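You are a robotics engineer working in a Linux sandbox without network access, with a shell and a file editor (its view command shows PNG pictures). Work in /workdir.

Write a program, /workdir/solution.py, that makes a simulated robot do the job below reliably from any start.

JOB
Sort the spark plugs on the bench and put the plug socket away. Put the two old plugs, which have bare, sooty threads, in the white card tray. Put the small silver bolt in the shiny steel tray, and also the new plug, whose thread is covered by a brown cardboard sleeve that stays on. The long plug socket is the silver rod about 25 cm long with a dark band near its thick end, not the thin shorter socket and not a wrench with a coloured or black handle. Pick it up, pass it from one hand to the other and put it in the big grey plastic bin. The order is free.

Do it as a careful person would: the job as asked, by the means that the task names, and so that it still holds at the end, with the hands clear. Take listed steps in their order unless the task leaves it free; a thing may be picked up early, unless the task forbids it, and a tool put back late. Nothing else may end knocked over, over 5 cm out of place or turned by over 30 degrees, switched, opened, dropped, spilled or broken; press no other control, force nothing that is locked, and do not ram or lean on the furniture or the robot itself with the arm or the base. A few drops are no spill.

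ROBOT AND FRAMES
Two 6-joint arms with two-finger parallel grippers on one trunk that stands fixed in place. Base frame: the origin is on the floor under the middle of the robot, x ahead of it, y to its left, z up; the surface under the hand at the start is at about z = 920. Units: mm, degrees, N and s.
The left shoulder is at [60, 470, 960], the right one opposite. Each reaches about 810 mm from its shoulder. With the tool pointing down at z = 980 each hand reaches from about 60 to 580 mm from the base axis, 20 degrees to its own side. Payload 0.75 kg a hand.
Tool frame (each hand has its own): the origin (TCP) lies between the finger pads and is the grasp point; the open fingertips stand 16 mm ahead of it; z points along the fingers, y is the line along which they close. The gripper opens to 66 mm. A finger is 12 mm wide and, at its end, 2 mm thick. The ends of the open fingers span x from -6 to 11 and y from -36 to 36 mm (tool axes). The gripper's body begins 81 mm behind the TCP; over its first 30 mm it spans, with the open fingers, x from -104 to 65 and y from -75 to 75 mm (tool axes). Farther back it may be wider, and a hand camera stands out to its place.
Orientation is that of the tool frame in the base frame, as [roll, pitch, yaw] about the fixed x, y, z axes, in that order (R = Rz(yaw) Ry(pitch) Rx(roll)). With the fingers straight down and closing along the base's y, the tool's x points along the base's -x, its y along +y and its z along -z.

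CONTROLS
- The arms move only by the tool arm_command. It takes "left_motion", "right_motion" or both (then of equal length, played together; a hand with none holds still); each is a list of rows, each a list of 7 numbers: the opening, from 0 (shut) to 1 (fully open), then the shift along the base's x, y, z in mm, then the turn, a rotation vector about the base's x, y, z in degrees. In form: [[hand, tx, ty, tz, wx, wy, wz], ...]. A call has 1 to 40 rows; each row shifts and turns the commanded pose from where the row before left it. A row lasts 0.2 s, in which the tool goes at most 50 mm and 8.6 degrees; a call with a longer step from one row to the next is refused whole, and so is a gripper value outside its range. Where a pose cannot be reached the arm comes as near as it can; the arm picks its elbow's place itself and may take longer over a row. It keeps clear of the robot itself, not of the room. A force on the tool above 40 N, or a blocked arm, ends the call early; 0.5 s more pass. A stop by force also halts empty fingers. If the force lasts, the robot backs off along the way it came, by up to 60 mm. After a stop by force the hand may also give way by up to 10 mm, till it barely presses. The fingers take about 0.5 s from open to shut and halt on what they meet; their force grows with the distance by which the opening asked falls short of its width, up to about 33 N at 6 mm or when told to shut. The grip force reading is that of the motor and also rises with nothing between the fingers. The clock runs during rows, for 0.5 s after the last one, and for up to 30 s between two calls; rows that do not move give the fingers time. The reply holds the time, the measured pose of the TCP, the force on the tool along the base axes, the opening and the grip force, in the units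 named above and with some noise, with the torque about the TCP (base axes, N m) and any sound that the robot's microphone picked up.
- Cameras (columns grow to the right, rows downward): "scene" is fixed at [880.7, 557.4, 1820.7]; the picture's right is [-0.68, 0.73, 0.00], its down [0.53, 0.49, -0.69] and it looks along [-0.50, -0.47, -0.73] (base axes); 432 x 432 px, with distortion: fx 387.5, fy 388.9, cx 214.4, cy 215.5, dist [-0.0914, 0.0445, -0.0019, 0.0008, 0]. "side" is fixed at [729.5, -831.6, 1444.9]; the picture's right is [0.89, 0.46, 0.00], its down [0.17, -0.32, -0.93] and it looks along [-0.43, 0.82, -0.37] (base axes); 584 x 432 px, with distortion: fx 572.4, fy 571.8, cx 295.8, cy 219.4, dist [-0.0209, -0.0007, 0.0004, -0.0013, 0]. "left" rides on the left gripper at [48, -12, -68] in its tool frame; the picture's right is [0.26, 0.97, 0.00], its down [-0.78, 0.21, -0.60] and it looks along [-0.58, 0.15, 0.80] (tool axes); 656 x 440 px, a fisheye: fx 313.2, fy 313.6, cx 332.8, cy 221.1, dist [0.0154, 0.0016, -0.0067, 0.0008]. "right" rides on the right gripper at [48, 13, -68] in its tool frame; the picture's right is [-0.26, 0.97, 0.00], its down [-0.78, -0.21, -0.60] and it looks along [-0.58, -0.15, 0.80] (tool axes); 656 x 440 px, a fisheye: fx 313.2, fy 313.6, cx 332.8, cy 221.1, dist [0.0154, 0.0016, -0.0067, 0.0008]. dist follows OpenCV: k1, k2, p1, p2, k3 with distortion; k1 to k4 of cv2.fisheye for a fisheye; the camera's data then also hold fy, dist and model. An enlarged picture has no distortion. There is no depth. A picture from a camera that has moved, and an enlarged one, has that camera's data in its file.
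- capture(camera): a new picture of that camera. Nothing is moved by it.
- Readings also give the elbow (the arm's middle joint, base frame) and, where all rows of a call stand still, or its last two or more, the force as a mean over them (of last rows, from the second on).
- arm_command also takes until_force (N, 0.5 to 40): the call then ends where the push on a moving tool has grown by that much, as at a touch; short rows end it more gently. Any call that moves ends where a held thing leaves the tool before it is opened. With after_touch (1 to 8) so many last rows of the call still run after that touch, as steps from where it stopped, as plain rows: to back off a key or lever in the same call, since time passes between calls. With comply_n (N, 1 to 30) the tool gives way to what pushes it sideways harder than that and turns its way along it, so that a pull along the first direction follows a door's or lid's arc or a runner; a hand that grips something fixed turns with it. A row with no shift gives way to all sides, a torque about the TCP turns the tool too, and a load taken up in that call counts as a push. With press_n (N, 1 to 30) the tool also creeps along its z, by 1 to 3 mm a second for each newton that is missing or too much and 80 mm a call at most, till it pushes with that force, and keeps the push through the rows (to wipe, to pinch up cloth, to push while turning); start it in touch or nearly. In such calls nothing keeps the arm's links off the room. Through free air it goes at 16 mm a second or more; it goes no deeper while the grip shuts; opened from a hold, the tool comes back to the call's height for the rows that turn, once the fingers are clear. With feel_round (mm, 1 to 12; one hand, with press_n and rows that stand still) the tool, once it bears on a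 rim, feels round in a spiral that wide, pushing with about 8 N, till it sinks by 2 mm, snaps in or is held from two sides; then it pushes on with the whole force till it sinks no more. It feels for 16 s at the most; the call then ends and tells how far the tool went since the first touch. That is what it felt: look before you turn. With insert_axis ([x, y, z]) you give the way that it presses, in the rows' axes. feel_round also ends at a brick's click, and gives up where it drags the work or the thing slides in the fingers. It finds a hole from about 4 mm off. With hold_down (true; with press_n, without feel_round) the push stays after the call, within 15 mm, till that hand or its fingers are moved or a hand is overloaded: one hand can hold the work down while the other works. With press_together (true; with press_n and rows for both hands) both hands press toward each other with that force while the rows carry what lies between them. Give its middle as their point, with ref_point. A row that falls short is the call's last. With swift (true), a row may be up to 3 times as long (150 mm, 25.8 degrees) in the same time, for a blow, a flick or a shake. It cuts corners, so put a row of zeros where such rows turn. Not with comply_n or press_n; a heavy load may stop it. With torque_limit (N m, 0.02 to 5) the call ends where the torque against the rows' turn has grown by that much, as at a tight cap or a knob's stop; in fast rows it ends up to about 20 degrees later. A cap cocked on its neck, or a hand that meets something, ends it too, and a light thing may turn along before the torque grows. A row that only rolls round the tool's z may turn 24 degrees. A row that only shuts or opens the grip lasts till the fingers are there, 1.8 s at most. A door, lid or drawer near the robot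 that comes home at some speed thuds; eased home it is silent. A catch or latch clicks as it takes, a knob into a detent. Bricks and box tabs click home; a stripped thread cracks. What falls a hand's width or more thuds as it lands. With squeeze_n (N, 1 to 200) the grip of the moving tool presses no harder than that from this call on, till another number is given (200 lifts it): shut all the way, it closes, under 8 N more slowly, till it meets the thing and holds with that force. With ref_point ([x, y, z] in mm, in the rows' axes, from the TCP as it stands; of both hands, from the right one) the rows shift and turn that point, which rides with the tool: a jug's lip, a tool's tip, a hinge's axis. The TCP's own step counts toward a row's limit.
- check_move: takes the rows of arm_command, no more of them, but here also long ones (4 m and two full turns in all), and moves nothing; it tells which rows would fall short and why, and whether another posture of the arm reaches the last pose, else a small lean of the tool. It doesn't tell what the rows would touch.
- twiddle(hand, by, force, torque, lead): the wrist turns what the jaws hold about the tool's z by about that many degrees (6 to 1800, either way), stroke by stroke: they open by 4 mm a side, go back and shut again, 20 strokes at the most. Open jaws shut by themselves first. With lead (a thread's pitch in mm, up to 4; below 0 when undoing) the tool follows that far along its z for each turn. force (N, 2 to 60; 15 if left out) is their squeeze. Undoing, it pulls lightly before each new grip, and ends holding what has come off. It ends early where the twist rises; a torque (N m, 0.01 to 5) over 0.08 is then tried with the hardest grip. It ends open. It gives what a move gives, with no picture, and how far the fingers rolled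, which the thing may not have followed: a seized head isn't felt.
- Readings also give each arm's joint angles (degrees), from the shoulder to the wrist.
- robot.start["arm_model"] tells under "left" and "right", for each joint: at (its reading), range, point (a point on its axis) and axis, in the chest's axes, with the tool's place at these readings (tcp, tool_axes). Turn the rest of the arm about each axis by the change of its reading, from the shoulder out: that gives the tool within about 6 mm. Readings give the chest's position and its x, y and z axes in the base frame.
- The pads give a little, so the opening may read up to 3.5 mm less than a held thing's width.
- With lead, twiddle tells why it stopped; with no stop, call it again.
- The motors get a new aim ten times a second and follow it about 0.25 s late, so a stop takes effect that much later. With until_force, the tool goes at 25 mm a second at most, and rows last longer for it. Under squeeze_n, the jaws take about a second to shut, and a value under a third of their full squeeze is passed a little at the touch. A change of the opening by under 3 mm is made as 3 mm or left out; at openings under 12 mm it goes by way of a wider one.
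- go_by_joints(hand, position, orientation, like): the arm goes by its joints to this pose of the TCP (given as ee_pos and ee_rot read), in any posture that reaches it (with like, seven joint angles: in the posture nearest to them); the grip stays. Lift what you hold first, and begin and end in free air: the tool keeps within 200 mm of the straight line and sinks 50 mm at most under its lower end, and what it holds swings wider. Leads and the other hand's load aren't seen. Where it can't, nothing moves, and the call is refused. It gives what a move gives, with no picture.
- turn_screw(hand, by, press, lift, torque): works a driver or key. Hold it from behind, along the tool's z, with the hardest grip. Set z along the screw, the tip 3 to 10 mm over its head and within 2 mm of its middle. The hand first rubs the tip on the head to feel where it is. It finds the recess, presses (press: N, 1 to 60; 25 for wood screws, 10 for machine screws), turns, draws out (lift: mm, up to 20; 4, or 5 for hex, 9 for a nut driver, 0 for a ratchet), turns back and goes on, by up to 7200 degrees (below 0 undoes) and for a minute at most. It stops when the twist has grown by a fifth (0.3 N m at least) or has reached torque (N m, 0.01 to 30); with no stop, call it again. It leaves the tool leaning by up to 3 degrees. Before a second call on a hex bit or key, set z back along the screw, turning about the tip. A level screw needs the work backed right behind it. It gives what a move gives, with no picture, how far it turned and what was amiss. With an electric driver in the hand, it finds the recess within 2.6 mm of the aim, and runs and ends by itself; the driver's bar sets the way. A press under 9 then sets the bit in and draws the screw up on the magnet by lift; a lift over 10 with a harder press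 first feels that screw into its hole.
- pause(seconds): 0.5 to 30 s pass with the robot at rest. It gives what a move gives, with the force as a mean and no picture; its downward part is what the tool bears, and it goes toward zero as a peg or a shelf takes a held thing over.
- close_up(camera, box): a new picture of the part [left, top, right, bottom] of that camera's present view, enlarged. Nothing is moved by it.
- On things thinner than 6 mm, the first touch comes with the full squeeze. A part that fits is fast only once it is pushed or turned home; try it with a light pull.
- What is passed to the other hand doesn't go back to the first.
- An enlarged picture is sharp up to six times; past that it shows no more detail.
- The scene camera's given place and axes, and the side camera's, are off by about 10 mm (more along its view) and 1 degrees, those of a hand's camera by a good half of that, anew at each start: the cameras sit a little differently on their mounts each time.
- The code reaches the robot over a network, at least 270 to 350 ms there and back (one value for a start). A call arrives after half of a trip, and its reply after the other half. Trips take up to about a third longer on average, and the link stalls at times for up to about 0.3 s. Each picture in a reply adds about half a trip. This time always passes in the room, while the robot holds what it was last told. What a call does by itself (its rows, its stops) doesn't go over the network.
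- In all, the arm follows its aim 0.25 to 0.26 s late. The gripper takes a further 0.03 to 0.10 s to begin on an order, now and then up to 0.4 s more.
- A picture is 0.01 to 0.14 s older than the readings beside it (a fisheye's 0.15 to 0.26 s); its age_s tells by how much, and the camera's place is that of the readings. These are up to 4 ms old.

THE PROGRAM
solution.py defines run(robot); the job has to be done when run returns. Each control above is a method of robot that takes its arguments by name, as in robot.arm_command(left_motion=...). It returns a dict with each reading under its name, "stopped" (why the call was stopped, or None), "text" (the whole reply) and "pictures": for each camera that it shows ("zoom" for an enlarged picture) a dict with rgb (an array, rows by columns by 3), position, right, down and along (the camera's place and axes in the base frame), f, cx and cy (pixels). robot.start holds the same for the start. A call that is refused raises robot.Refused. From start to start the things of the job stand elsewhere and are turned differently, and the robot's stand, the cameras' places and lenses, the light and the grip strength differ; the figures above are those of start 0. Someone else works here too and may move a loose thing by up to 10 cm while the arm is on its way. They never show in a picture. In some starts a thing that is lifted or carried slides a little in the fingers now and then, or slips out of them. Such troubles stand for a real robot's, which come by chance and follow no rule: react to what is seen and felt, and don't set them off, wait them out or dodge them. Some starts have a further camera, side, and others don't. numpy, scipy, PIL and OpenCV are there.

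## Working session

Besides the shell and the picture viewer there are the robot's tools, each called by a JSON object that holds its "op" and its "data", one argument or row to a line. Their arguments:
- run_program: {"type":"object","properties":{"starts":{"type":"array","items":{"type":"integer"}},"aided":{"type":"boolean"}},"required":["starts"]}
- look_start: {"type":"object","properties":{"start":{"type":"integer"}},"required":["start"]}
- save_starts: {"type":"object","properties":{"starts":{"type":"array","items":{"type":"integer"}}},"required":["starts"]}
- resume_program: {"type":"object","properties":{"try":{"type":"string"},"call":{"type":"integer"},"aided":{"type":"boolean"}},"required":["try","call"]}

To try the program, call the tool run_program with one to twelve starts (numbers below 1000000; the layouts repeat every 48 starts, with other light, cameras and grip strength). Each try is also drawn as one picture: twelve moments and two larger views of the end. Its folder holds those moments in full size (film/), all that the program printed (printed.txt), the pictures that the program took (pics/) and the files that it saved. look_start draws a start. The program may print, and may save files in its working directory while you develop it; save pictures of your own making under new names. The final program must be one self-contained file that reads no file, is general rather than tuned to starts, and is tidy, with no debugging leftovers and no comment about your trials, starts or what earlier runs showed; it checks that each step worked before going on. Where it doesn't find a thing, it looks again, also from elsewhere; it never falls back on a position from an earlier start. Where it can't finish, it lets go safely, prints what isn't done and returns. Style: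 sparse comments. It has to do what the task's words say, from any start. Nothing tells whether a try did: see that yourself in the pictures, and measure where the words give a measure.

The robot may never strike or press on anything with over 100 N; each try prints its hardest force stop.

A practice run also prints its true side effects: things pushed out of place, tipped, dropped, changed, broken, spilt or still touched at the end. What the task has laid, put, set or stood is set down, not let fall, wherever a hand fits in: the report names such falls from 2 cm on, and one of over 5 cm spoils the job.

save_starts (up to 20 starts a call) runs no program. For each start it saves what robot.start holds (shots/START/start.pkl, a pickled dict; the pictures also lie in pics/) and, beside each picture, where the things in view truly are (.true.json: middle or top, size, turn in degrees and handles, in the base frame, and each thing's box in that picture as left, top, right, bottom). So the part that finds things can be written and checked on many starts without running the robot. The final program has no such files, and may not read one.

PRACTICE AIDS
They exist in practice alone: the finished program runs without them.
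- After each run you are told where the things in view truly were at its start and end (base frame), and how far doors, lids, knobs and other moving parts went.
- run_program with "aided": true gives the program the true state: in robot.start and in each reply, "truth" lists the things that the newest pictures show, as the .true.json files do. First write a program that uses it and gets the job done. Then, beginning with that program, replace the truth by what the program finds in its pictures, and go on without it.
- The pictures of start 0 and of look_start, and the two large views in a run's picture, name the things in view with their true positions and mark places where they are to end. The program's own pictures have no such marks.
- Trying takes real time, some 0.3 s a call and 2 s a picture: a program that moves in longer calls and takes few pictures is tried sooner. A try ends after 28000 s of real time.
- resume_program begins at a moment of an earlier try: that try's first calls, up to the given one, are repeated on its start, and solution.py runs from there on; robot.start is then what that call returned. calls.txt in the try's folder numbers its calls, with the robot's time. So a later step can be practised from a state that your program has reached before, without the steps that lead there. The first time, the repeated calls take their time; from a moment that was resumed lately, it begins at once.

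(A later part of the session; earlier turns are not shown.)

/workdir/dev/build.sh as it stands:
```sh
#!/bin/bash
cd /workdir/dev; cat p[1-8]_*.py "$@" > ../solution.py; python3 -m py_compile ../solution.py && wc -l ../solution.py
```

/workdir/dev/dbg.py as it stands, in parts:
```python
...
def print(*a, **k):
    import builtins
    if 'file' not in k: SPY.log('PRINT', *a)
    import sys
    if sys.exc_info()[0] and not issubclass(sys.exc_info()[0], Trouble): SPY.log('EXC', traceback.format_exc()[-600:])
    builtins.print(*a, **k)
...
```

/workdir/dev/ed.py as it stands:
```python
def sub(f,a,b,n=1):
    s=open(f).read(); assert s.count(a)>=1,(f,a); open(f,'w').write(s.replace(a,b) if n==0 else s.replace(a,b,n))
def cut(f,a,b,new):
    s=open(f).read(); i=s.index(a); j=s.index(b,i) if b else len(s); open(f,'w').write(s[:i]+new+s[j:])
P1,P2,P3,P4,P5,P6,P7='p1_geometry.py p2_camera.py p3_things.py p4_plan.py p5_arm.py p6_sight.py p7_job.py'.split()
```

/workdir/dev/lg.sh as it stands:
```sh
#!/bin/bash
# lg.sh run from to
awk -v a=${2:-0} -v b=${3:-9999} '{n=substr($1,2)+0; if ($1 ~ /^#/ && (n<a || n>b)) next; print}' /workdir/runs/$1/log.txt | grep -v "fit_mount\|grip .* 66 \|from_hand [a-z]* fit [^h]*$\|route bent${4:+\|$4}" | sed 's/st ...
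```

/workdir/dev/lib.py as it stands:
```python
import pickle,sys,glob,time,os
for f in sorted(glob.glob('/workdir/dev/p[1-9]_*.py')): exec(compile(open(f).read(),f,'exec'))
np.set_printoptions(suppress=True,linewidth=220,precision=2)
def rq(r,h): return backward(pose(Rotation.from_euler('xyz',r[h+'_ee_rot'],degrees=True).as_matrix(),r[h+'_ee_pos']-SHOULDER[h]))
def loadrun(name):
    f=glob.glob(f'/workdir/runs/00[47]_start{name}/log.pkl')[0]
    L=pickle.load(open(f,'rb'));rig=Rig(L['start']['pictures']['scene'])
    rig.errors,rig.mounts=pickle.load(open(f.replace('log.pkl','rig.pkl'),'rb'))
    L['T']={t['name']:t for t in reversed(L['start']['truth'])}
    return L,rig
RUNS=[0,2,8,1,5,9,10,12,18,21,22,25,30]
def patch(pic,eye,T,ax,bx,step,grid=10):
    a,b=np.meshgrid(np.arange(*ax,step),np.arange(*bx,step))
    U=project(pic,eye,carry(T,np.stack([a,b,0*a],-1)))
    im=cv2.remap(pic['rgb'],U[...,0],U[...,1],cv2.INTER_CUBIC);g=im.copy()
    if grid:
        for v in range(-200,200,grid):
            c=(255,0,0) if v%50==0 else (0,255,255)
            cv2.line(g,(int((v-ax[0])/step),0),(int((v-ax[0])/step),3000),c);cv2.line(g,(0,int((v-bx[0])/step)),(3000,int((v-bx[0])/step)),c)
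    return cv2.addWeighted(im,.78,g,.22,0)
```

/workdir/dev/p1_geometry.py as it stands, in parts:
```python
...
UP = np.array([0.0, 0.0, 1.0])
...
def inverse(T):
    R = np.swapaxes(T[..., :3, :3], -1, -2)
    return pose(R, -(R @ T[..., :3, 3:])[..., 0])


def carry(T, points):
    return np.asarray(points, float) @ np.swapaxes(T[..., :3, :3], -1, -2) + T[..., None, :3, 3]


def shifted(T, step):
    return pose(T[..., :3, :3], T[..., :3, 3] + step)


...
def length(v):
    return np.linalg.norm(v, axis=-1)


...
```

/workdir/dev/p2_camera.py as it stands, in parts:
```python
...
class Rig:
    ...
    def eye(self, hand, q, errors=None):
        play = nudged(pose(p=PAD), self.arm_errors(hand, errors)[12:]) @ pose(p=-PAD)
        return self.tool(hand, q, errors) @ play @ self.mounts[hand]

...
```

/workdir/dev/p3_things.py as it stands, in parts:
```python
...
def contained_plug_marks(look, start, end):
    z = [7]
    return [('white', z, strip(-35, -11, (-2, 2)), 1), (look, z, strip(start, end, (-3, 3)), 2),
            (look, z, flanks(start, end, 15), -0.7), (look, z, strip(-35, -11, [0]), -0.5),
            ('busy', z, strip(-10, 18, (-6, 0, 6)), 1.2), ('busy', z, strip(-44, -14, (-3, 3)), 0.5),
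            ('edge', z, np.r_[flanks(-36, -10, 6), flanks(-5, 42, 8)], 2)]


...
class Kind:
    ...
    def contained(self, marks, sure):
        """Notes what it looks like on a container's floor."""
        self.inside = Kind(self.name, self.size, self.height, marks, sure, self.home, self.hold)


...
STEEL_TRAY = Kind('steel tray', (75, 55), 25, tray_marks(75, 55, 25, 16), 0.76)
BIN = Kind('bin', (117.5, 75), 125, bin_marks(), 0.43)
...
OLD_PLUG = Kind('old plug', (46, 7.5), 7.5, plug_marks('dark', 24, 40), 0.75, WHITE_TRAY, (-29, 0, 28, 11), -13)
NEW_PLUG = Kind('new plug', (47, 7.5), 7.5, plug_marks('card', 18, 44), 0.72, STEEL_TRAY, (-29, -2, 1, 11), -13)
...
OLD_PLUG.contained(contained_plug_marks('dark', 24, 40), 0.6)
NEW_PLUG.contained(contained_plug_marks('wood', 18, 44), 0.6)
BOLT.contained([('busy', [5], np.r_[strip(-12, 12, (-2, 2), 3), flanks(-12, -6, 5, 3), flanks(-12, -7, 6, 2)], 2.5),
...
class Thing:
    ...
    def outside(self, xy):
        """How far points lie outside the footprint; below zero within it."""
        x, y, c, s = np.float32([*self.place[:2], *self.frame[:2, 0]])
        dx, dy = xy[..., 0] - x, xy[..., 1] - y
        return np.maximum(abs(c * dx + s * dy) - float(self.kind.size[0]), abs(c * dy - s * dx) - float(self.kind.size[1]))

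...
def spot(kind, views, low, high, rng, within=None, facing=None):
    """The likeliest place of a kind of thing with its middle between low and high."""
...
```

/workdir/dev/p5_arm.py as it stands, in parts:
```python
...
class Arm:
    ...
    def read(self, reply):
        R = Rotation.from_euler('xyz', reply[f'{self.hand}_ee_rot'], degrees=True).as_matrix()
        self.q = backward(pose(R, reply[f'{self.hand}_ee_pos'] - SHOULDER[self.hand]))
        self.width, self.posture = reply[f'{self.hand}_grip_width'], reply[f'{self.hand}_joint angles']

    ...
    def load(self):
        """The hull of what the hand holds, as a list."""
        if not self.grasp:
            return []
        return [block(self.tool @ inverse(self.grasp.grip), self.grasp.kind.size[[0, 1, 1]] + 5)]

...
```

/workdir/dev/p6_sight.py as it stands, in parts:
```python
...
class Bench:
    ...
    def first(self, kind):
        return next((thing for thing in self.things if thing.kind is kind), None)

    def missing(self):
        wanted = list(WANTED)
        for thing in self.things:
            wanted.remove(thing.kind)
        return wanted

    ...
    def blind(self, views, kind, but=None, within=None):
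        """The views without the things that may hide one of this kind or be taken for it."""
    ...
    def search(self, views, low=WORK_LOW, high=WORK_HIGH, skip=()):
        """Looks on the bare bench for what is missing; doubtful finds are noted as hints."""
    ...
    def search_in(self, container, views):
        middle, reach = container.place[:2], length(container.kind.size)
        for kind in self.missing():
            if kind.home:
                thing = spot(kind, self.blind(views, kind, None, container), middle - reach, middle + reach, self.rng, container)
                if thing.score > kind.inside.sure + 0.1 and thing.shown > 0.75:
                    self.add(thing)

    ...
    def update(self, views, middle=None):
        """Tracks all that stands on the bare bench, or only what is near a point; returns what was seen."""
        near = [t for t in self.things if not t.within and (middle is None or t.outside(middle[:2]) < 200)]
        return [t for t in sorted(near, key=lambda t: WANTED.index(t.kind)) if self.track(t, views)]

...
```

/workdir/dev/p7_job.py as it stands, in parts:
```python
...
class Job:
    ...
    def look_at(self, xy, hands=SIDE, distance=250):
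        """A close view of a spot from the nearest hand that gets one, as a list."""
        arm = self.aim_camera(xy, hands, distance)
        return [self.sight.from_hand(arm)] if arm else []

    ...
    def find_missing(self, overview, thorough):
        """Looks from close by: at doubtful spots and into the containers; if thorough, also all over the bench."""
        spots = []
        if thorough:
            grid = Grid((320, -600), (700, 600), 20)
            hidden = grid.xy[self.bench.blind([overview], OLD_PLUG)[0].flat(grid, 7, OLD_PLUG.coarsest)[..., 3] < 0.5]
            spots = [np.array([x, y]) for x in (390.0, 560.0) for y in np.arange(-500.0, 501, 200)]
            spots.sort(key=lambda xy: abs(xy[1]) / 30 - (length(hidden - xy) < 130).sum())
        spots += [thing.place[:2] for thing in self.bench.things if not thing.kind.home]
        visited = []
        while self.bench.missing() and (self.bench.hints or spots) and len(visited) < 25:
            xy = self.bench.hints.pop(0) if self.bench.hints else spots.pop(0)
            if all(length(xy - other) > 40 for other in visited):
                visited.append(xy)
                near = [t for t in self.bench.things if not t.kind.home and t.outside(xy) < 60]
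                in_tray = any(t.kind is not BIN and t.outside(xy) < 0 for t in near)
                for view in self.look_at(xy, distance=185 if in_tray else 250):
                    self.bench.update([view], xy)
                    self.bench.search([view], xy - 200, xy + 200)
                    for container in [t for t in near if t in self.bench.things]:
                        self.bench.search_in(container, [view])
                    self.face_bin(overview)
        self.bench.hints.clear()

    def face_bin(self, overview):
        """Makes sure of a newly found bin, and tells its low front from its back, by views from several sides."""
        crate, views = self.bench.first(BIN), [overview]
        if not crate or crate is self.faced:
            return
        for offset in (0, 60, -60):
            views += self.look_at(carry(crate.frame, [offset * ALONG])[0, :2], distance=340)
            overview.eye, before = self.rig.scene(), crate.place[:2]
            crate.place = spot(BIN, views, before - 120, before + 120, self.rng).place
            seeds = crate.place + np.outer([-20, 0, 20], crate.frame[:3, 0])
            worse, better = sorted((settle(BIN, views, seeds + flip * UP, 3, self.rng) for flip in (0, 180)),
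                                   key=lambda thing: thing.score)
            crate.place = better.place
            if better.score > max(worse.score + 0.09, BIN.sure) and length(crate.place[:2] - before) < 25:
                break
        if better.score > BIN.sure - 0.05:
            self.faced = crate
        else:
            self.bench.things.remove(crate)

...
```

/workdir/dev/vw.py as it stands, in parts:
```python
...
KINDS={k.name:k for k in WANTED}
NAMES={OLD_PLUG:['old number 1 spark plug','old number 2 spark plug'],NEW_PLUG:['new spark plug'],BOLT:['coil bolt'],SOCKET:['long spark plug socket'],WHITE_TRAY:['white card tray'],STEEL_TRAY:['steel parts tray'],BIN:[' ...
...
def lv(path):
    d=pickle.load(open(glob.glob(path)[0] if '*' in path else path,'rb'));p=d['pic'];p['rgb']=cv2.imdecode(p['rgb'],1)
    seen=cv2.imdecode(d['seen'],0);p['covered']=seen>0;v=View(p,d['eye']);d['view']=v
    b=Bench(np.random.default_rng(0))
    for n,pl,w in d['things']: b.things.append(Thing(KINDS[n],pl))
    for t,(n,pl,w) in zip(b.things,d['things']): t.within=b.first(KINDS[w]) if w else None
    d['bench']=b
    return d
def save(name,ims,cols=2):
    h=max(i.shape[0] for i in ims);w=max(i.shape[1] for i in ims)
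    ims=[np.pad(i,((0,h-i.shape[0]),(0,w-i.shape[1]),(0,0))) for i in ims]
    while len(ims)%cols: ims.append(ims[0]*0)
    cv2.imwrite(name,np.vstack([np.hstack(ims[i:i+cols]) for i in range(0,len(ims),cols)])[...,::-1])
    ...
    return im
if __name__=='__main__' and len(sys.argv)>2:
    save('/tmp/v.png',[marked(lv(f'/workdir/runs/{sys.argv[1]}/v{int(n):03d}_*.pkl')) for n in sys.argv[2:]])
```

{"op": "run_program", "data": {
  "starts": [82,83,84,86,96,121],
  "aided": true
}}

```text
start 82: the program ran to its end; ended at 306 s after 163 calls; force stops 0; side effects: none; picture: runs/033_start82/film.png
truly, at the start (base frame, mm): old number 1 spark plug middle [415.0, 151.0, 927.0], turned -90.0 degrees; white card tray middle [575.0, 103.0, 935.0], turned -89.0 degrees; old number 2 spark plug middle [435.0, 81.0, 927.0], turned -90.0 degrees; coil bolt middle [465.0, 234.0, 925.0], turned -90.0 degrees; steel parts tray middle [590.0, 370.0, 932.0], turned -90.0 degrees; new spark plug middle [415.0, 302.0, 927.0], turned -87.0 degrees; long spark plug socket middle [479.0, 475.0, 929.0], turned 0.0 degrees; parts bin middle [475.0, -108.0, 982.0], turned 3.0 degrees; cardboard plug sleeve middle [447.0, 301.0, 929.0], turned -87.0 degrees; number 2 plug box middle [660.0, -420.0, 932.0], turned 80.0 degrees; end flap middle [671.0, -358.0, 947.0], turned to 100.0 degrees (shut 0.0, open 170.0)
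truly, at the end (base frame, mm): old number 1 spark plug middle [565.0, 109.0, 931.0], turned -164.0 degrees; white card tray middle [572.0, 103.0, 935.0], turned -89.0 degrees; old number 2 spark plug middle [594.0, 107.0, 931.0], turned -175.0 degrees; coil bolt middle [603.0, 370.0, 929.0], turned -119.0 degrees; steel parts tray middle [589.0, 368.0, 932.0], turned -90.0 degrees; new spark plug middle [573.0, 362.0, 931.0], turned 5.0 degrees; long spark plug socket middle [475.0, -120.0, 967.0], turned 4.0 degrees; parts bin middle [475.0, -108.0, 982.0], turned 3.0 degrees; cardboard plug sleeve middle [573.0, 394.0, 933.0], turned 5.0 degrees
truly, parts that move: end flap turns from 0 (shut) to 170 (open) degrees: 100 at the start, 100 to 100 on the way, 100 at the end; end flap turns from 0 (shut) to 170 (open) degrees: 100 at the start, 100 to 100 on the way, 100 at the end; end flap turns from 0 (shut) to 170 (open) degrees: 130 at the start, 130 to 130 on the way, 130 at the end; blue ratchet reverse lever turns from -25 (shut) to 25 (open) degrees: 25 at the start, 25 to 25 on the way, 25 at the end
Done: the plugs and the bolt are in their trays, and the plug socket is in the bin.

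start 83: the program ran to its end; ended at 395 s after 201 calls; force stops 0; side effects: none; picture: runs/033_start83/film.png
truly, at the start (base frame, mm): old number 1 spark plug middle [315.0, -49.0, 927.0], turned -90.0 degrees; white card tray middle [495.0, -18.0, 935.0], turned -175.0 degrees; old number 2 spark plug middle [335.0, -119.0, 927.0], turned -90.0 degrees; coil bolt middle [365.0, 34.0, 925.0], turned -90.0 degrees; steel parts tray middle [494.0, 135.0, 932.0], turned -100.0 degrees; new spark plug middle [315.0, 102.0, 927.0], turned -87.0 degrees; long spark plug socket middle [379.0, 275.0, 929.0], turned 0.0 degrees; parts bin middle [434.0, -249.0, 982.0], turned -95.0 degrees; cardboard plug sleeve middle [523.0, -380.0, 927.0], turned -80.0 degrees; cardboard plug sleeve middle [564.0, -454.0, 927.0], turned -150.0 degrees; end flap middle [571.0, -558.0, 947.0], turned to 100.0 degrees (shut 0.0, open 170.0); number 2 plug box middle [560.0, -620.0, 932.0], turned 80.0 degrees; end flap middle [619.0, -553.0, 953.0], turned to 130.0 degrees (shut 0.0, open 170.0); funnel middle [610.0, 600.0, 982.0], turned -50.0 degrees; short extension bar middle [665.0, 429.0, 928.0], turned -90.0 degrees; number 1 plug box middle [640.0, -610.0, 932.0], turned 110.0 degrees
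truly, at the end (base frame, mm): old number 1 spark plug middle [491.0, -32.0, 931.0], turned -81.0 degrees; white card tray middle [493.0, -24.0, 935.0], turned -175.0 degrees; old number 2 spark plug middle [489.0, -5.0, 931.0], turned -78.0 degrees; coil bolt middle [514.0, 128.0, 929.0], turned 116.0 degrees; steel parts tray middle [493.0, 138.0, 932.0], turned -100.0 degrees; new spark plug middle [480.0, 139.0, 931.0], turned -6.0 degrees; long spark plug socket middle [419.0, -251.0, 969.0], turned -83.0 degrees; parts bin middle [434.0, -249.0, 982.0], turned -95.0 degrees; cardboard plug sleeve middle [523.0, -380.0, 927.0], turned -80.0 degrees; cardboard plug sleeve middle [564.0, -454.0, 927.0], turned -150.0 degrees; end flap middle [571.0, -558.0, 947.0], turned to 100.0 degrees (shut 0.0, open 170.0); number 2 plug box middle [560.0, -620.0, 932.0], turned 80.0 degrees
truly, parts that move: end flap turns from 0 (shut) to 170 (open) degrees: 100 at the start, 100 to 100 on the way, 100 at the end; end flap turns from 0 (shut) to 170 (open) degrees: 130 at the start, 130 to 130 on the way, 130 at the end; end flap turns from 0 (shut) to 170 (open) degrees: 100 at the start, 0 to 100 on the way, 100 at the end; torque wrench reverse lever turns from -25 (shut) to 25 (open) degrees: -25 at the start, -25 to -25 on the way, -25 at the end; end flap turns from 0 (shut) to 170 (open) degrees: 0 at the start, 0 to 0 on the way, 0 at the end
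Done: the plugs and the bolt are in their trays, and the plug socket is in the bin.

start 84: the program ran to its end; ended at 343 s after 175 calls; force stops 0; side effects: none; picture: runs/033_start84/film.png
truly, at the start (base frame, mm): old number 1 spark plug middle [415.0, 51.0, 927.0], turned -90.0 degrees; white card tray middle [593.0, 2.0, 935.0], turned 150.0 degrees; old number 2 spark plug middle [435.0, -19.0, 927.0], turned -90.0 degrees; coil bolt middle [465.0, 134.0, 925.0], turned -90.0 degrees; steel parts tray middle [582.0, 334.0, 932.0], turned -81.0 degrees; new spark plug middle [415.0, 202.0, 927.0], turned -87.0 degrees; long spark plug socket middle [479.0, 375.0, 929.0], turned 0.0 degrees; parts bin middle [452.0, -239.0, 982.0], turned 101.0 degrees; cardboard plug sleeve middle [447.0, 201.0, 929.0], turned -87.0 degrees; end flap middle [671.0, -458.0, 947.0], turned to 100.0 degrees (shut 0.0, open 170.0); number 2 plug box middle [660.0, -520.0, 932.0], turned 80.0 degrees; cardboard plug sleeve middle [623.0, -280.0, 927.0], turned -80.0 degrees; cardboard plug sleeve middle [664.0, -354.0, 927.0], turned -150.0 degrees
truly, at the end (base frame, mm): old number 1 spark plug middle [577.0, 3.0, 931.0], turned -132.0 degrees; white card tray middle [593.0, 4.0, 935.0], turned 149.0 degrees; old number 2 spark plug middle [590.0, 24.0, 931.0], turned -118.0 degrees; coil bolt middle [567.0, 326.0, 929.0], turned -157.0 degrees; steel parts tray middle [576.0, 330.0, 932.0], turned -81.0 degrees; new spark plug middle [596.0, 336.0, 931.0], turned -167.0 degrees; long spark plug socket middle [464.0, -222.0, 968.0], turned -171.0 degrees; parts bin middle [452.0, -239.0, 982.0], turned 101.0 degrees
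truly, parts that move: end flap turns from 0 (shut) to 170 (open) degrees: 100 at the start, 100 to 100 on the way, 100 at the end; end flap turns from 0 (shut) to 170 (open) degrees: 100 at the start, 100 to 100 on the way, 100 at the end; end flap turns from 0 (shut) to 170 (open) degrees: 130 at the start, 130 to 130 on the way, 130 at the end; blue ratchet reverse lever turns from -25 (shut) to 25 (open) degrees: 25 at the start, 25 to 25 on the way, 25 at the end
Done: the plugs and the bolt are in their trays, and the plug socket is in the bin.

start 86: the program ran to its end; ended at 586 s after 282 calls; force stops 1, the hardest at 40 N; side effects: none; picture: runs/033_start86/film.png
truly, at the start (base frame, mm): old number 1 spark plug middle [365.0, 101.0, 927.0], turned -90.0 degrees; white card tray middle [550.0, 60.0, 935.0], turned 14.0 degrees; old number 2 spark plug middle [385.0, 31.0, 927.0], turned -90.0 degrees; coil bolt middle [415.0, 184.0, 925.0], turned -90.0 degrees; steel parts tray middle [527.0, 305.0, 932.0], turned 76.0 degrees; new spark plug middle [365.0, 252.0, 927.0], turned -87.0 degrees; long spark plug socket middle [429.0, 425.0, 929.0], turned 0.0 degrees; parts bin middle [400.0, -104.0, 982.0], turned 85.0 degrees; cardboard plug sleeve middle [397.0, 251.0, 929.0], turned -87.0 degrees; number 2 plug box middle [610.0, -470.0, 932.0], turned 80.0 degrees; end flap middle [621.0, -408.0, 947.0], turned to 100.0 degrees (shut 0.0, open 170.0); cardboard plug sleeve middle [614.0, -304.0, 927.0], turned -150.0 degrees; end flap middle [669.0, -403.0, 953.0], turned to 130.0 degrees (shut 0.0, open 170.0); cardboard plug sleeve middle [573.0, -230.0, 927.0], turned -80.0 degrees
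truly, at the end (base frame, mm): old number 1 spark plug middle [545.0, 60.0, 931.0], turned -60.0 degrees; white card tray middle [550.0, 60.0, 935.0], turned 14.0 degrees; old number 2 spark plug middle [552.0, 39.0, 931.0], turned -64.0 degrees; coil bolt middle [529.0, 305.0, 929.0], turned -146.0 degrees; steel parts tray middle [527.0, 305.0, 932.0], turned 76.0 degrees; new spark plug middle [490.0, 288.0, 931.0], turned 158.0 degrees; long spark plug socket middle [417.0, -90.0, 968.0], turned 175.0 degrees; parts bin middle [400.0, -104.0, 982.0], turned 85.0 degrees; cardboard plug sleeve middle [502.0, 317.0, 933.0], turned 158.0 degrees; number 2 plug box middle [610.0, -470.0, 932.0], turned 80.0 degrees
truly, parts that move: end flap turns from 0 (shut) to 170 (open) degrees: 100 at the start, 100 to 100 on the way, 100 at the end; end flap turns from 0 (shut) to 170 (open) degrees: 130 at the start, 130 to 130 on the way, 130 at the end; end flap turns from 0 (shut) to 170 (open) degrees: 0 at the start, 0 to 0 on the way, 0 at the end; end flap turns from 0 (shut) to 170 (open) degrees: 100 at the start, 100 to 100 on the way, 100 at the end; blue ratchet reverse lever turns from -25 (shut) to 25 (open) degrees: 25 at the start, 25 to 25 on the way, 25 at the end
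Setback: the left arm was stopped (stopped in row 12 (left hand): the held thing left the tool; the commanded pose is now the measured one).
Not done: the new plug isn't known to be in the steel tray.

start 96: the program ran to its end; ended at 338 s after 167 calls; force stops 0; side effects: none; picture: runs/033_start96/film.png
truly, at the start (base frame, mm): old number 1 spark plug middle [365.0, 101.0, 927.0], turned -90.0 degrees; white card tray middle [554.0, 67.0, 935.0], turned -85.0 degrees; old number 2 spark plug middle [385.0, 31.0, 927.0], turned -90.0 degrees; coil bolt middle [415.0, 184.0, 925.0], turned -90.0 degrees; steel parts tray middle [558.0, 302.0, 932.0], turned -96.0 degrees; new spark plug middle [365.0, 252.0, 927.0], turned -87.0 degrees; long spark plug socket middle [429.0, 425.0, 929.0], turned 0.0 degrees; parts bin middle [429.0, -225.0, 982.0], turned 174.0 degrees; cardboard plug sleeve middle [397.0, 251.0, 929.0], turned -87.0 degrees; number 2 plug box middle [610.0, -470.0, 932.0], turned 80.0 degrees; end flap middle [621.0, -408.0, 947.0], turned to 100.0 degrees (shut 0.0, open 170.0); cardboard plug sleeve middle [614.0, -304.0, 927.0], turned -150.0 degrees; end flap middle [669.0, -403.0, 953.0], turned to 130.0 degrees (shut 0.0, open 170.0); cardboard plug sleeve middle [573.0, -230.0, 927.0], turned -80.0 degrees
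truly, at the end (base frame, mm): old number 1 spark plug middle [567.0, 75.0, 931.0], turned -173.0 degrees; white card tray middle [549.0, 67.0, 935.0], turned -85.0 degrees; old number 2 spark plug middle [543.0, 74.0, 931.0], turned -170.0 degrees; coil bolt middle [571.0, 302.0, 929.0], turned 23.0 degrees; steel parts tray middle [556.0, 302.0, 932.0], turned -95.0 degrees; new spark plug middle [542.0, 307.0, 931.0], turned -179.0 degrees; long spark plug socket middle [426.0, -210.0, 968.0], turned -150.0 degrees; parts bin middle [429.0, -225.0, 982.0], turned 174.0 degrees; cardboard plug sleeve middle [540.0, 276.0, 933.0], turned -179.0 degrees; number 2 plug box middle [610.0, -470.0, 932.0], turned 80.0 degrees
truly, parts that move: end flap turns from 0 (shut) to 170 (open) degrees: 100 at the start, 100 to 100 on the way, 100 at the end; end flap turns from 0 (shut) to 170 (open) degrees: 130 at the start, 130 to 130 on the way, 130 at the end; end flap turns from 0 (shut) to 170 (open) degrees: 0 at the start, 0 to 0 on the way, 0 at the end
Done: the plugs and the bolt are in their trays, and the plug socket is in the bin.

start 121: the program ran to its end; ended at 332 s after 171 calls; force stops 0; side effects: none; picture: runs/033_start121/film.png
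truly, at the start (base frame, mm): old number 1 spark plug middle [365.0, 101.0, 927.0], turned -90.0 degrees; white card tray middle [554.0, 91.0, 935.0], turned -72.0 degrees; old number 2 spark plug middle [385.0, 31.0, 927.0], turned -90.0 degrees; coil bolt middle [415.0, 184.0, 925.0], turned -90.0 degrees; steel parts tray middle [529.0, 268.0, 932.0], turned -81.0 degrees; new spark plug middle [365.0, 252.0, 927.0], turned -87.0 degrees; long spark plug socket middle [429.0, 425.0, 929.0], turned 0.0 degrees; parts bin middle [407.0, -132.0, 982.0], turned 107.0 degrees; cardboard plug sleeve middle [397.0, 251.0, 929.0], turned -87.0 degrees; number 2 plug box middle [610.0, -470.0, 932.0], turned 80.0 degrees; end flap middle [621.0, -408.0, 947.0], turned to 100.0 degrees (shut 0.0, open 170.0); cardboard plug sleeve middle [614.0, -304.0, 927.0], turned -150.0 degrees; end flap middle [669.0, -403.0, 953.0], turned to 130.0 degrees (shut 0.0, open 170.0); cardboard plug sleeve middle [573.0, -230.0, 927.0], turned -80.0 degrees
truly, at the end (base frame, mm): old number 1 spark plug middle [542.0, 94.0, 931.0], turned -166.0 degrees; white card tray middle [552.0, 91.0, 935.0], turned -72.0 degrees; old number 2 spark plug middle [568.0, 96.0, 931.0], turned -160.0 degrees; coil bolt middle [510.0, 271.0, 929.0], turned 95.0 degrees; steel parts tray middle [527.0, 271.0, 932.0], turned -82.0 degrees; new spark plug middle [542.0, 277.0, 931.0], turned -170.0 degrees; long spark plug socket middle [415.0, -112.0, 968.0], turned -167.0 degrees; parts bin middle [407.0, -132.0, 982.0], turned 107.0 degrees; number 2 plug box middle [610.0, -470.0, 932.0], turned 80.0 degrees
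truly, parts that move: end flap turns from 0 (shut) to 170 (open) degrees: 100 at the start, 100 to 100 on the way, 100 at the end; end flap turns from 0 (shut) to 170 (open) degrees: 130 at the start, 130 to 130 on the way, 130 at the end
Done: the plugs and the bolt are in their trays, and the plug socket is in the bin.
```

```bash
cd /workdir/dev; ./lg.sh 033_start83 20 70 'face_bin\|route\|grip\|touch_down\|check_hold\|search_in' | sed 's/search .*MISSING/MISSING/' | cut -c1-140 | head -40; echo; ./lg.sh 033_start86 28 90 'face_bin\|grip' | sed 's/search .*MISSING/MISSING/' | cut -c1-170 | head -40; grep '!!' ../runs/033_start86/log.txt | cut -c1-300
```

```text
#26 29s find_edge 242.0 
#26 29s MISSING new plug
#28 46s look_at [395 -246] 1 
#30 50s look_at [375 -244] 1 
#33 58s look_at [669 427] 1 
#33 58s MISSING new plug 
#36 67s look_at [390 -100] 1 
#36 67s MISSING new plug 
#39 76s look_at [560 100] 1 
#39 76s MISSING new plug 
#42 86s look_at [390 -300] 1
#42 86s MISSING new plug 
#44 93s look_at [560 -500] 1
#44 93s MISSING new plug 
#46 97s look_at [671 -658] 1 
#46 97s MISSING new plug 
#49 105s look_at [390 100] 1 
#49 105s search bin 0.65[0 -0] white 0.90[1 -0] steel 0.94[-1 -2] plug 0.92[-0 -4] old p 0.90[1 -2] old p 0.89[1 1] bolt 0.96[1 -3] new p 0.
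#52 111s locate new plug[318 100 -1] err[3 -2] 0.95 shown 1.00 moved 2 
#55 114s locate new plug[318 99 -1] err[3 -3] 0.94 shown 1.00 moved 1 
#59 121s approach left new plug cost 0.4 [-1 5 0 -2 7 -14 180 -6 2 1] miss [-2.2 1.9 -1.6]
#66 132s from_hand left fit 0.74 0.4mm 0.1deg held err[-1 2 0] slope 90/92 
#67 132s locate steel tray[496 130 -100] err[2 -5] 0.93 shown 0.73 moved 4 
#68 136s approach left steel tray cost 0.2 [-2 -14 180 -6 2 -15] miss [0.8 1.8 -0.1]

#29 57s locate new plug[366 250 -1] err[1 -2] 0.95 shown 1.00 moved 2 
#33 62s locate new plug[367 250 -0] err[2 -2] 0.93 shown 1.00 moved 1 
#34 65s approach left new plug cost 0.2 [-3 -1 0 -1 2 -15 0 -3 -1 -2] miss [-1.2 0.1 -2.3]
#37 69s touch_down -0.4 
#39 72s check_hold left w 14.8 held err[1 2 1] slope 89/93 
#39 72s route heights [46 59 61 62 62 61] 
#40 76s !! ['row 12 (left hand): the held thing left the tool'] elbows 71.1 92.5
#40 76s PRINT Setback: the left arm was stopped (row 12 (left hand): the held thing left the tool).
#43 81s reset left [-1.6 2.3 -8.1] was [-1.7 2.4 -8.1] time: 81.4 left_ee_pos: [507.4, 306.1, 979.4] left_ee_rot: [
#43 81s route heights [77 96 130 160 188 212 232 248 261 270] 
#54 87s locate steel tray[526 304 76] err[-1 -1] 0.92 shown 1.00 moved 3 
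#54 87s MISSING new plug
#57 100s look_at [506 304] 1 
#57 100s locate steel tray[526 304 77] err[-1 -1] 0.89 shown 0.90 moved 0 
#57 100s MISSING new plug 
#57 100s search_in [] 
#58 105s route heights [273 272 269 262 251 238 221 201 187 166] 
#60 110s look_at [401 -104] 1
#60 110s MISSING new plug 
#60 110s search_in [] 
#60 110s route heights [185 192 213 231 245 257 266 271 273 272] 
#63 122s look_at [550 61] 1
#63 122s locate steel tray[527 303 76] err[-0 -2] 0.40 shown 0.30 moved 2 
#63 122s MISSING new plug 
#63 122s search_in [] 
#66 128s locate bolt[417 183 32] err[2 -1] 0.92 shown 1.00 moved 3 
#69 132s locate bolt[417 184 32] err[2 -0] 0.70 shown 0.96 moved 1 
#71 136s approach left bolt cost 0.0 [-5 0 0 -0 0 0 128 -0 2 -15] miss [0 -1.5 0 ]
#74 141s touch_down -0.3 
#76 144s check_hold left w 10.6 held err[-0 1 1] slope 90/81 
#76 144s route heights [42 44 45 64 66 58 59 60 61] 
#78 150s from_hand left fit 0.64 1.1mm 0.2deg held err[0 -0 1] slope 90/81 
#79 150s locate steel tray[529 305 75] err[2 0] 0.95 shown 0.82 moved 2 
#79 150s route heights [63 62 61 52] 
#81 154s from_hand left fit 0.65 0.1mm 0.2deg held err[-0 -0 0] slope 89/81 
#82 154s locate steel tray[530 304 76] err[3 -1] 0.90 shown 0.92 moved 1 
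#84 160s approach left steel tray cost 0.0 [0 0 -101 -0 -1 -15] miss [0.4 0.1 -1.3]
#84 160s check_hold left w 10.6 held err[0 0 2] slope 90/81 
#89 166s touch_down -6.7 
#40 76s !! ['stopped in row 12 (left hand): the held thing left the tool; the commanded pose is now the measured one'] elbows 71.1 92.5
#156 287s !! ['stopped in row 1 (left hand): the force on the tool passed its limit at 40 N (the readings are from after the stop); the commanded'] elbows 105.3 92.3
```

```bash
cd /workdir/dev; export OMP_NUM_THREADS=1; ./lg.sh 033_start86 146 162 'face_bin' | cut -c1-170;  grep -n 'look_at' ../runs/033_start86/log.txt | cut -c1-50 | tr '\n' ';'; python3 - <<'E'
exec(open('vw.py').read().split("if __name__")[0])
R='/workdir/runs/033_start86/'
ims=[]
for f in sorted(glob.glob(R+'v*.pkl')):
    n=int(os.path.basename(f)[1:4])
    if n<50: continue
    d=lv(f);tray=d['bench'].first(STEEL_TRAY);v=d['view']
    if v.picture.get('model')=='fisheye' and length(v.eye[:2,3]-tray.place[:2])>130: continue
    if v.picture.get('model')!='fisheye' and 'over' not in f: continue
    if len(ims)>=8: break
    p=dict(v.picture);views=d['bench'].blind([v],NEW_PLUG,None,tray);p['rgb']=p['rgb'].copy();m=views[0].seen==0;p['rgb'][m]=p['rgb'][m]//2+np.uint8([0,0,60])
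    t=spot(NEW_PLUG,views,tray.place[:2]-90,tray.place[:2]+90,np.random.default_rng(0),tray)
    im=patch(p,v.eye,shifted(tray.frame,6*UP),(-90,90),(-70,70),0.6,0).copy()
    P=(carry(inverse(tray.frame),carry(t.frame,[[-46,0,0],[46,0,0]]))[:,:2]+[90,70])/.6
    cv2.line(im,*[tuple(map(int,u)) for u in P],(255,0,0),1);cv2.putText(im,'%d %.2f %.2f'%(n,t.score,t.shown),(2,12),0,.5,(0,255,0));ims.append(im)
save('/tmp/v.png',ims,4)
E
```

```text
#146 266s locate white tray[552 62 14] err[2 2] 0.89 shown 1.00 moved 0 
#146 266s locate steel tray[527 304 79] err[0 -1] 0.75 shown 0.77 moved 1 
#146 266s locate old plug[550 62 23] err[5 2] 0.74 shown 0.95 in moved 4 
#149 277s locate plug socket[426 423 89] err[-3 -2] 0.76 shown 1.00 moved 1 
#152 280s locate plug socket[425 423 89] err[-4 -2] 0.75 shown 0.94 moved 0 
#152 280s approach left plug socket cost 1.9 [-25 0 180 0] miss [0.5 -0.3 0.4]
#155 286s touch_down -0.5 
#155 286s grip left 0 pad [425 397.4 919.6]
#156 287s !! ['row 1 (left hand): F 40 N; the commanded'] elbows 105.3 92.3
#156 287s grip left 0 pad [424.6 397.4 919.7]
#159 291s reset left [-2.2 0.8 -8.9] was [-3.1 1.5 -9.3] time: 291.2 left_ee_pos: [430.5, 393.5, 965.7] left_ee_rot: 
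#159 291s check_hold left w 11.2 held err[-0 3 1] slope 90/90 
#160 291s route heights [63 80 113 114 118 123 106 80 72 83 103 115 127 139 142 136 129 138 162 177 185] 
11:#25 47s look_at [ 399. -101.] 1 ;31:#57 100s look_at [506. 304.] 1 ;38:#60 110s look_at [ 401. -104.] 1 (1.1s);44:#63 122s look_at [550.  61.] 1 (1.1s);145:#198 375s look_at [ 390. -100.] 1 (1.1s);152:#201 386s look_at [560. 300.] 1 (1.3s);157:#203 393s look_at [560. 100.] 1 ;164:#206 406s look_at [ 560. -100.] 1 (1.3s);171:#209 414s look_at [ 553. -230.] 1 (1.2s);177:#211 418s look_at [ 390. -300.] 1 ;182:#213 423s look_at [ 560. -500.] 1 ;186:#215 427s look_at [ 639. -477.] 1 ;190:#218 434s look_at [390. 300.] 1 ;194:#220 438s look_at [390. 100.] 1 ;199:#223 447s look_at [ 560. -300.] 1 ;204:#225 451s look_at [ 604. -227.] 1 ;209:#228 459s look_at [560. 500.] 1 ;213:#231 465s look_at [ 390. -500.] 1 ;217:#234 471s look_at [390. 500.] 1 ;225:#247 488s look_at [ 390. -100.] 1 (1.2s);232:#250 500s look_at [560. 300.] 1 (1.4s);237:#252 506s look_at [560. 100.] 1 ;244:#255 519s look_at [ 560. -100.] 1 (1.3s);251:#257 528s look_at [ 552. -232.] 1 (1.2s);257:#259 532s look_at [ 390. -300.] 1 ;262:#261 537s look_at [ 560. -500.] 1 ;266:#263 541s look_at [ 715. -679.] 1 ;270:#266 549s look_at [390. 100.] 1 ;275:#268 554s look_at [390. 300.] 1 ;279:#271 561s look_at [ 560. -300.] 1 ;284:#274 568s look_at [560. 500.] 1 ;288:#278 576s look_at [ 390. -500.] 1 ;292:#281 582s look_at [390. 500.] 1 ;
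```

View /tmp/v.png

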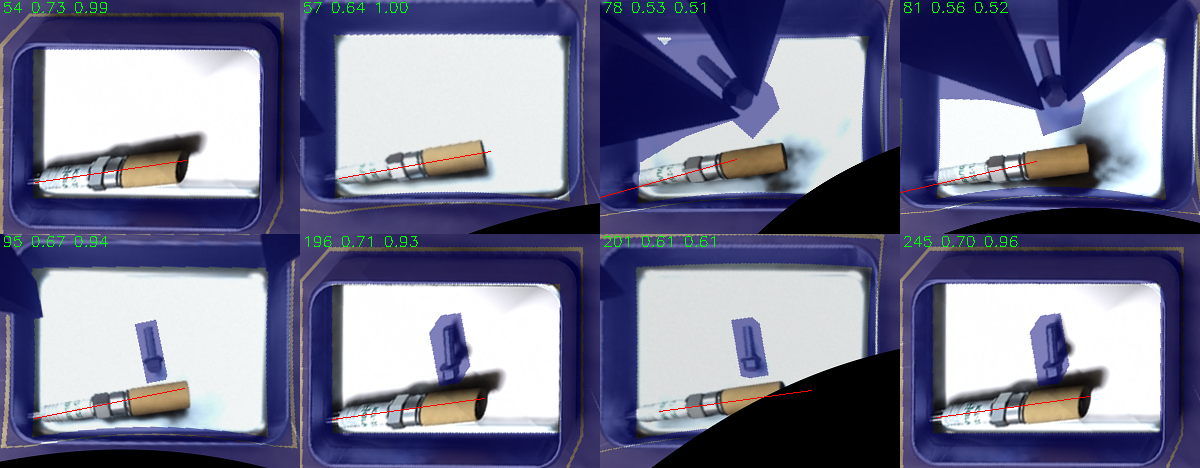

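```bash
cd /workdir/dev; export OMP_NUM_THREADS=1 OPENBLAS_NUM_THREADS=1; cat > ci4.py <<'E'
exec(open('vw.py').read().split("if __name__")[0])
# search_in scores for plugs: true hits against false ones, hand views near a tray
kind={'n':NEW_PLUG,'o':OLD_PLUG}[sys.argv[1]];hit=[];false=[];rng=np.random.default_rng(0)
fs=[f for f in sorted(glob.glob('/workdir/runs/03*/v*.pkl')+glob.glob('/workdir/runs/027*/v*.pkl')) if 'left' in f or 'right' in f or 'over' in f]
t0=time.time()
for f in [fs[i] for i in rng.permutation(len(fs))]:
    if time.time()-t0>420: break
    d=pickle.load(open(f,'rb'))
    if any(a[2] for a in d['arms'].values()): continue
    trays=[(n,p) for n,p,w in d['things'] if 'tray' in n and ('over' in f or length(d['eye'][:2,3]-p[:2])<140)]
    if not trays: continue
    d=lv(f);b=d['bench']
    for n,p in trays:
        tray=b.first(KINDS[n]);keep=list(b.things);b.things=[t for t in keep if not(t.kind is kind and t.within is tray)]
        views=b.blind([d['view']],kind,None,tray);r=length(tray.kind.size);b.things=keep
        t=spot(kind,views,p[:2]-r,p[:2]+r,rng,tray)
        if t.shown<0.75: continue
        e=min(length(t.place[:2]-d['T'][m]['centre'][:2]) for m in NAMES[kind] if m in d['T']) if any(m in d['T'] for m in NAMES[kind]) else 99
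        inside=any(m in d['T'] and tray.outside(np.array(d['T'][m]['centre'][:2]))<0 for m in NAMES[kind])
        (hit if e<15 else false).append((round(t.score,2),inside,n[:5],f[14:]))
print(kind.name,'hits',len(hit),np.percentile([h[0] for h in hit],[0,5,10,25,50,90]))
print('false',len(false));[print(x) for x in sorted(false)[-8:]]
E
(python3 ci4.py n > /tmp/o1.txt &  python3 ci4.py o > /tmp/o2.txt; wait); cat /tmp/o1.txt /tmp/o2.txt
```

```text
new plug hits 79 [0.54 0.61 0.64 0.71 0.74 0.84]
false 1
(np.float64(0.53), True, 'steel', '032_start119/v127_left.pkl')
old plug hits 68 [0.68 0.71 0.73 0.75 0.78 0.85]
false 5
(np.float64(0.64), False, 'steel', '033_start86/v054_over.pkl')
(np.float64(0.73), True, 'white', '027_start56/v220_right.pkl')
(np.float64(0.74), True, 'white', '032_start77/v151_over.pkl')
(np.float64(0.8), False, 'steel', '033_start86/v245_over.pkl')
(np.float64(0.82), False, 'steel', '033_start86/v196_over.pkl')
```

```bash
cd /workdir/dev; cat > e.py <<'E'
exec(open('ed.py').read())
sub(P3,"NEW_PLUG.contained(contained_plug_marks('wood', 18, 44), 0.6)","NEW_PLUG.contained(contained_plug_marks('wood', 18, 44), 0.52)")
cut(P7,"        visited = []\n","    def face_bin","""        hints, visited = self.bench.hints, []
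        while self.bench.missing() and (hints or spots) and len(visited) < 25:
            if hints and any(length(hints[0] - other) < 40 for other in visited):
                hints.pop(0)
                continue
            xy = (hints or spots).pop(0)
            visited.append(xy)
            near = [t for t in self.bench.things if not t.kind.home and t.outside(xy) < 60]
            in_tray = any(t.kind is not BIN and t.outside(xy) < 0 for t in near)
            for view in self.look_at(xy, distance=185 if in_tray else 250):
                self.bench.update([view], xy)
                self.bench.search([view], xy - 200, xy + 200)
                for container in [t for t in near if t in self.bench.things]:
                    self.bench.search_in(container, [view])
                self.face_bin(overview)
        hints.clear()

""")
E
python3 e.py; ./build.sh dbg.py; grep -n '' ../runs/033_start86/calls.txt | sed -n '38,44p' | cut -c1-120
```

```text
1953 ../solution.py
38:38 70.5 s arm_command
39:39 71.9 s arm_command
40:40 76.3 s arm_command
41:41 78.7 s pause
42:42 80.3 s arm_command
43:43 81.4 s go_by_joints
44:44 87.1 s arm_command
```

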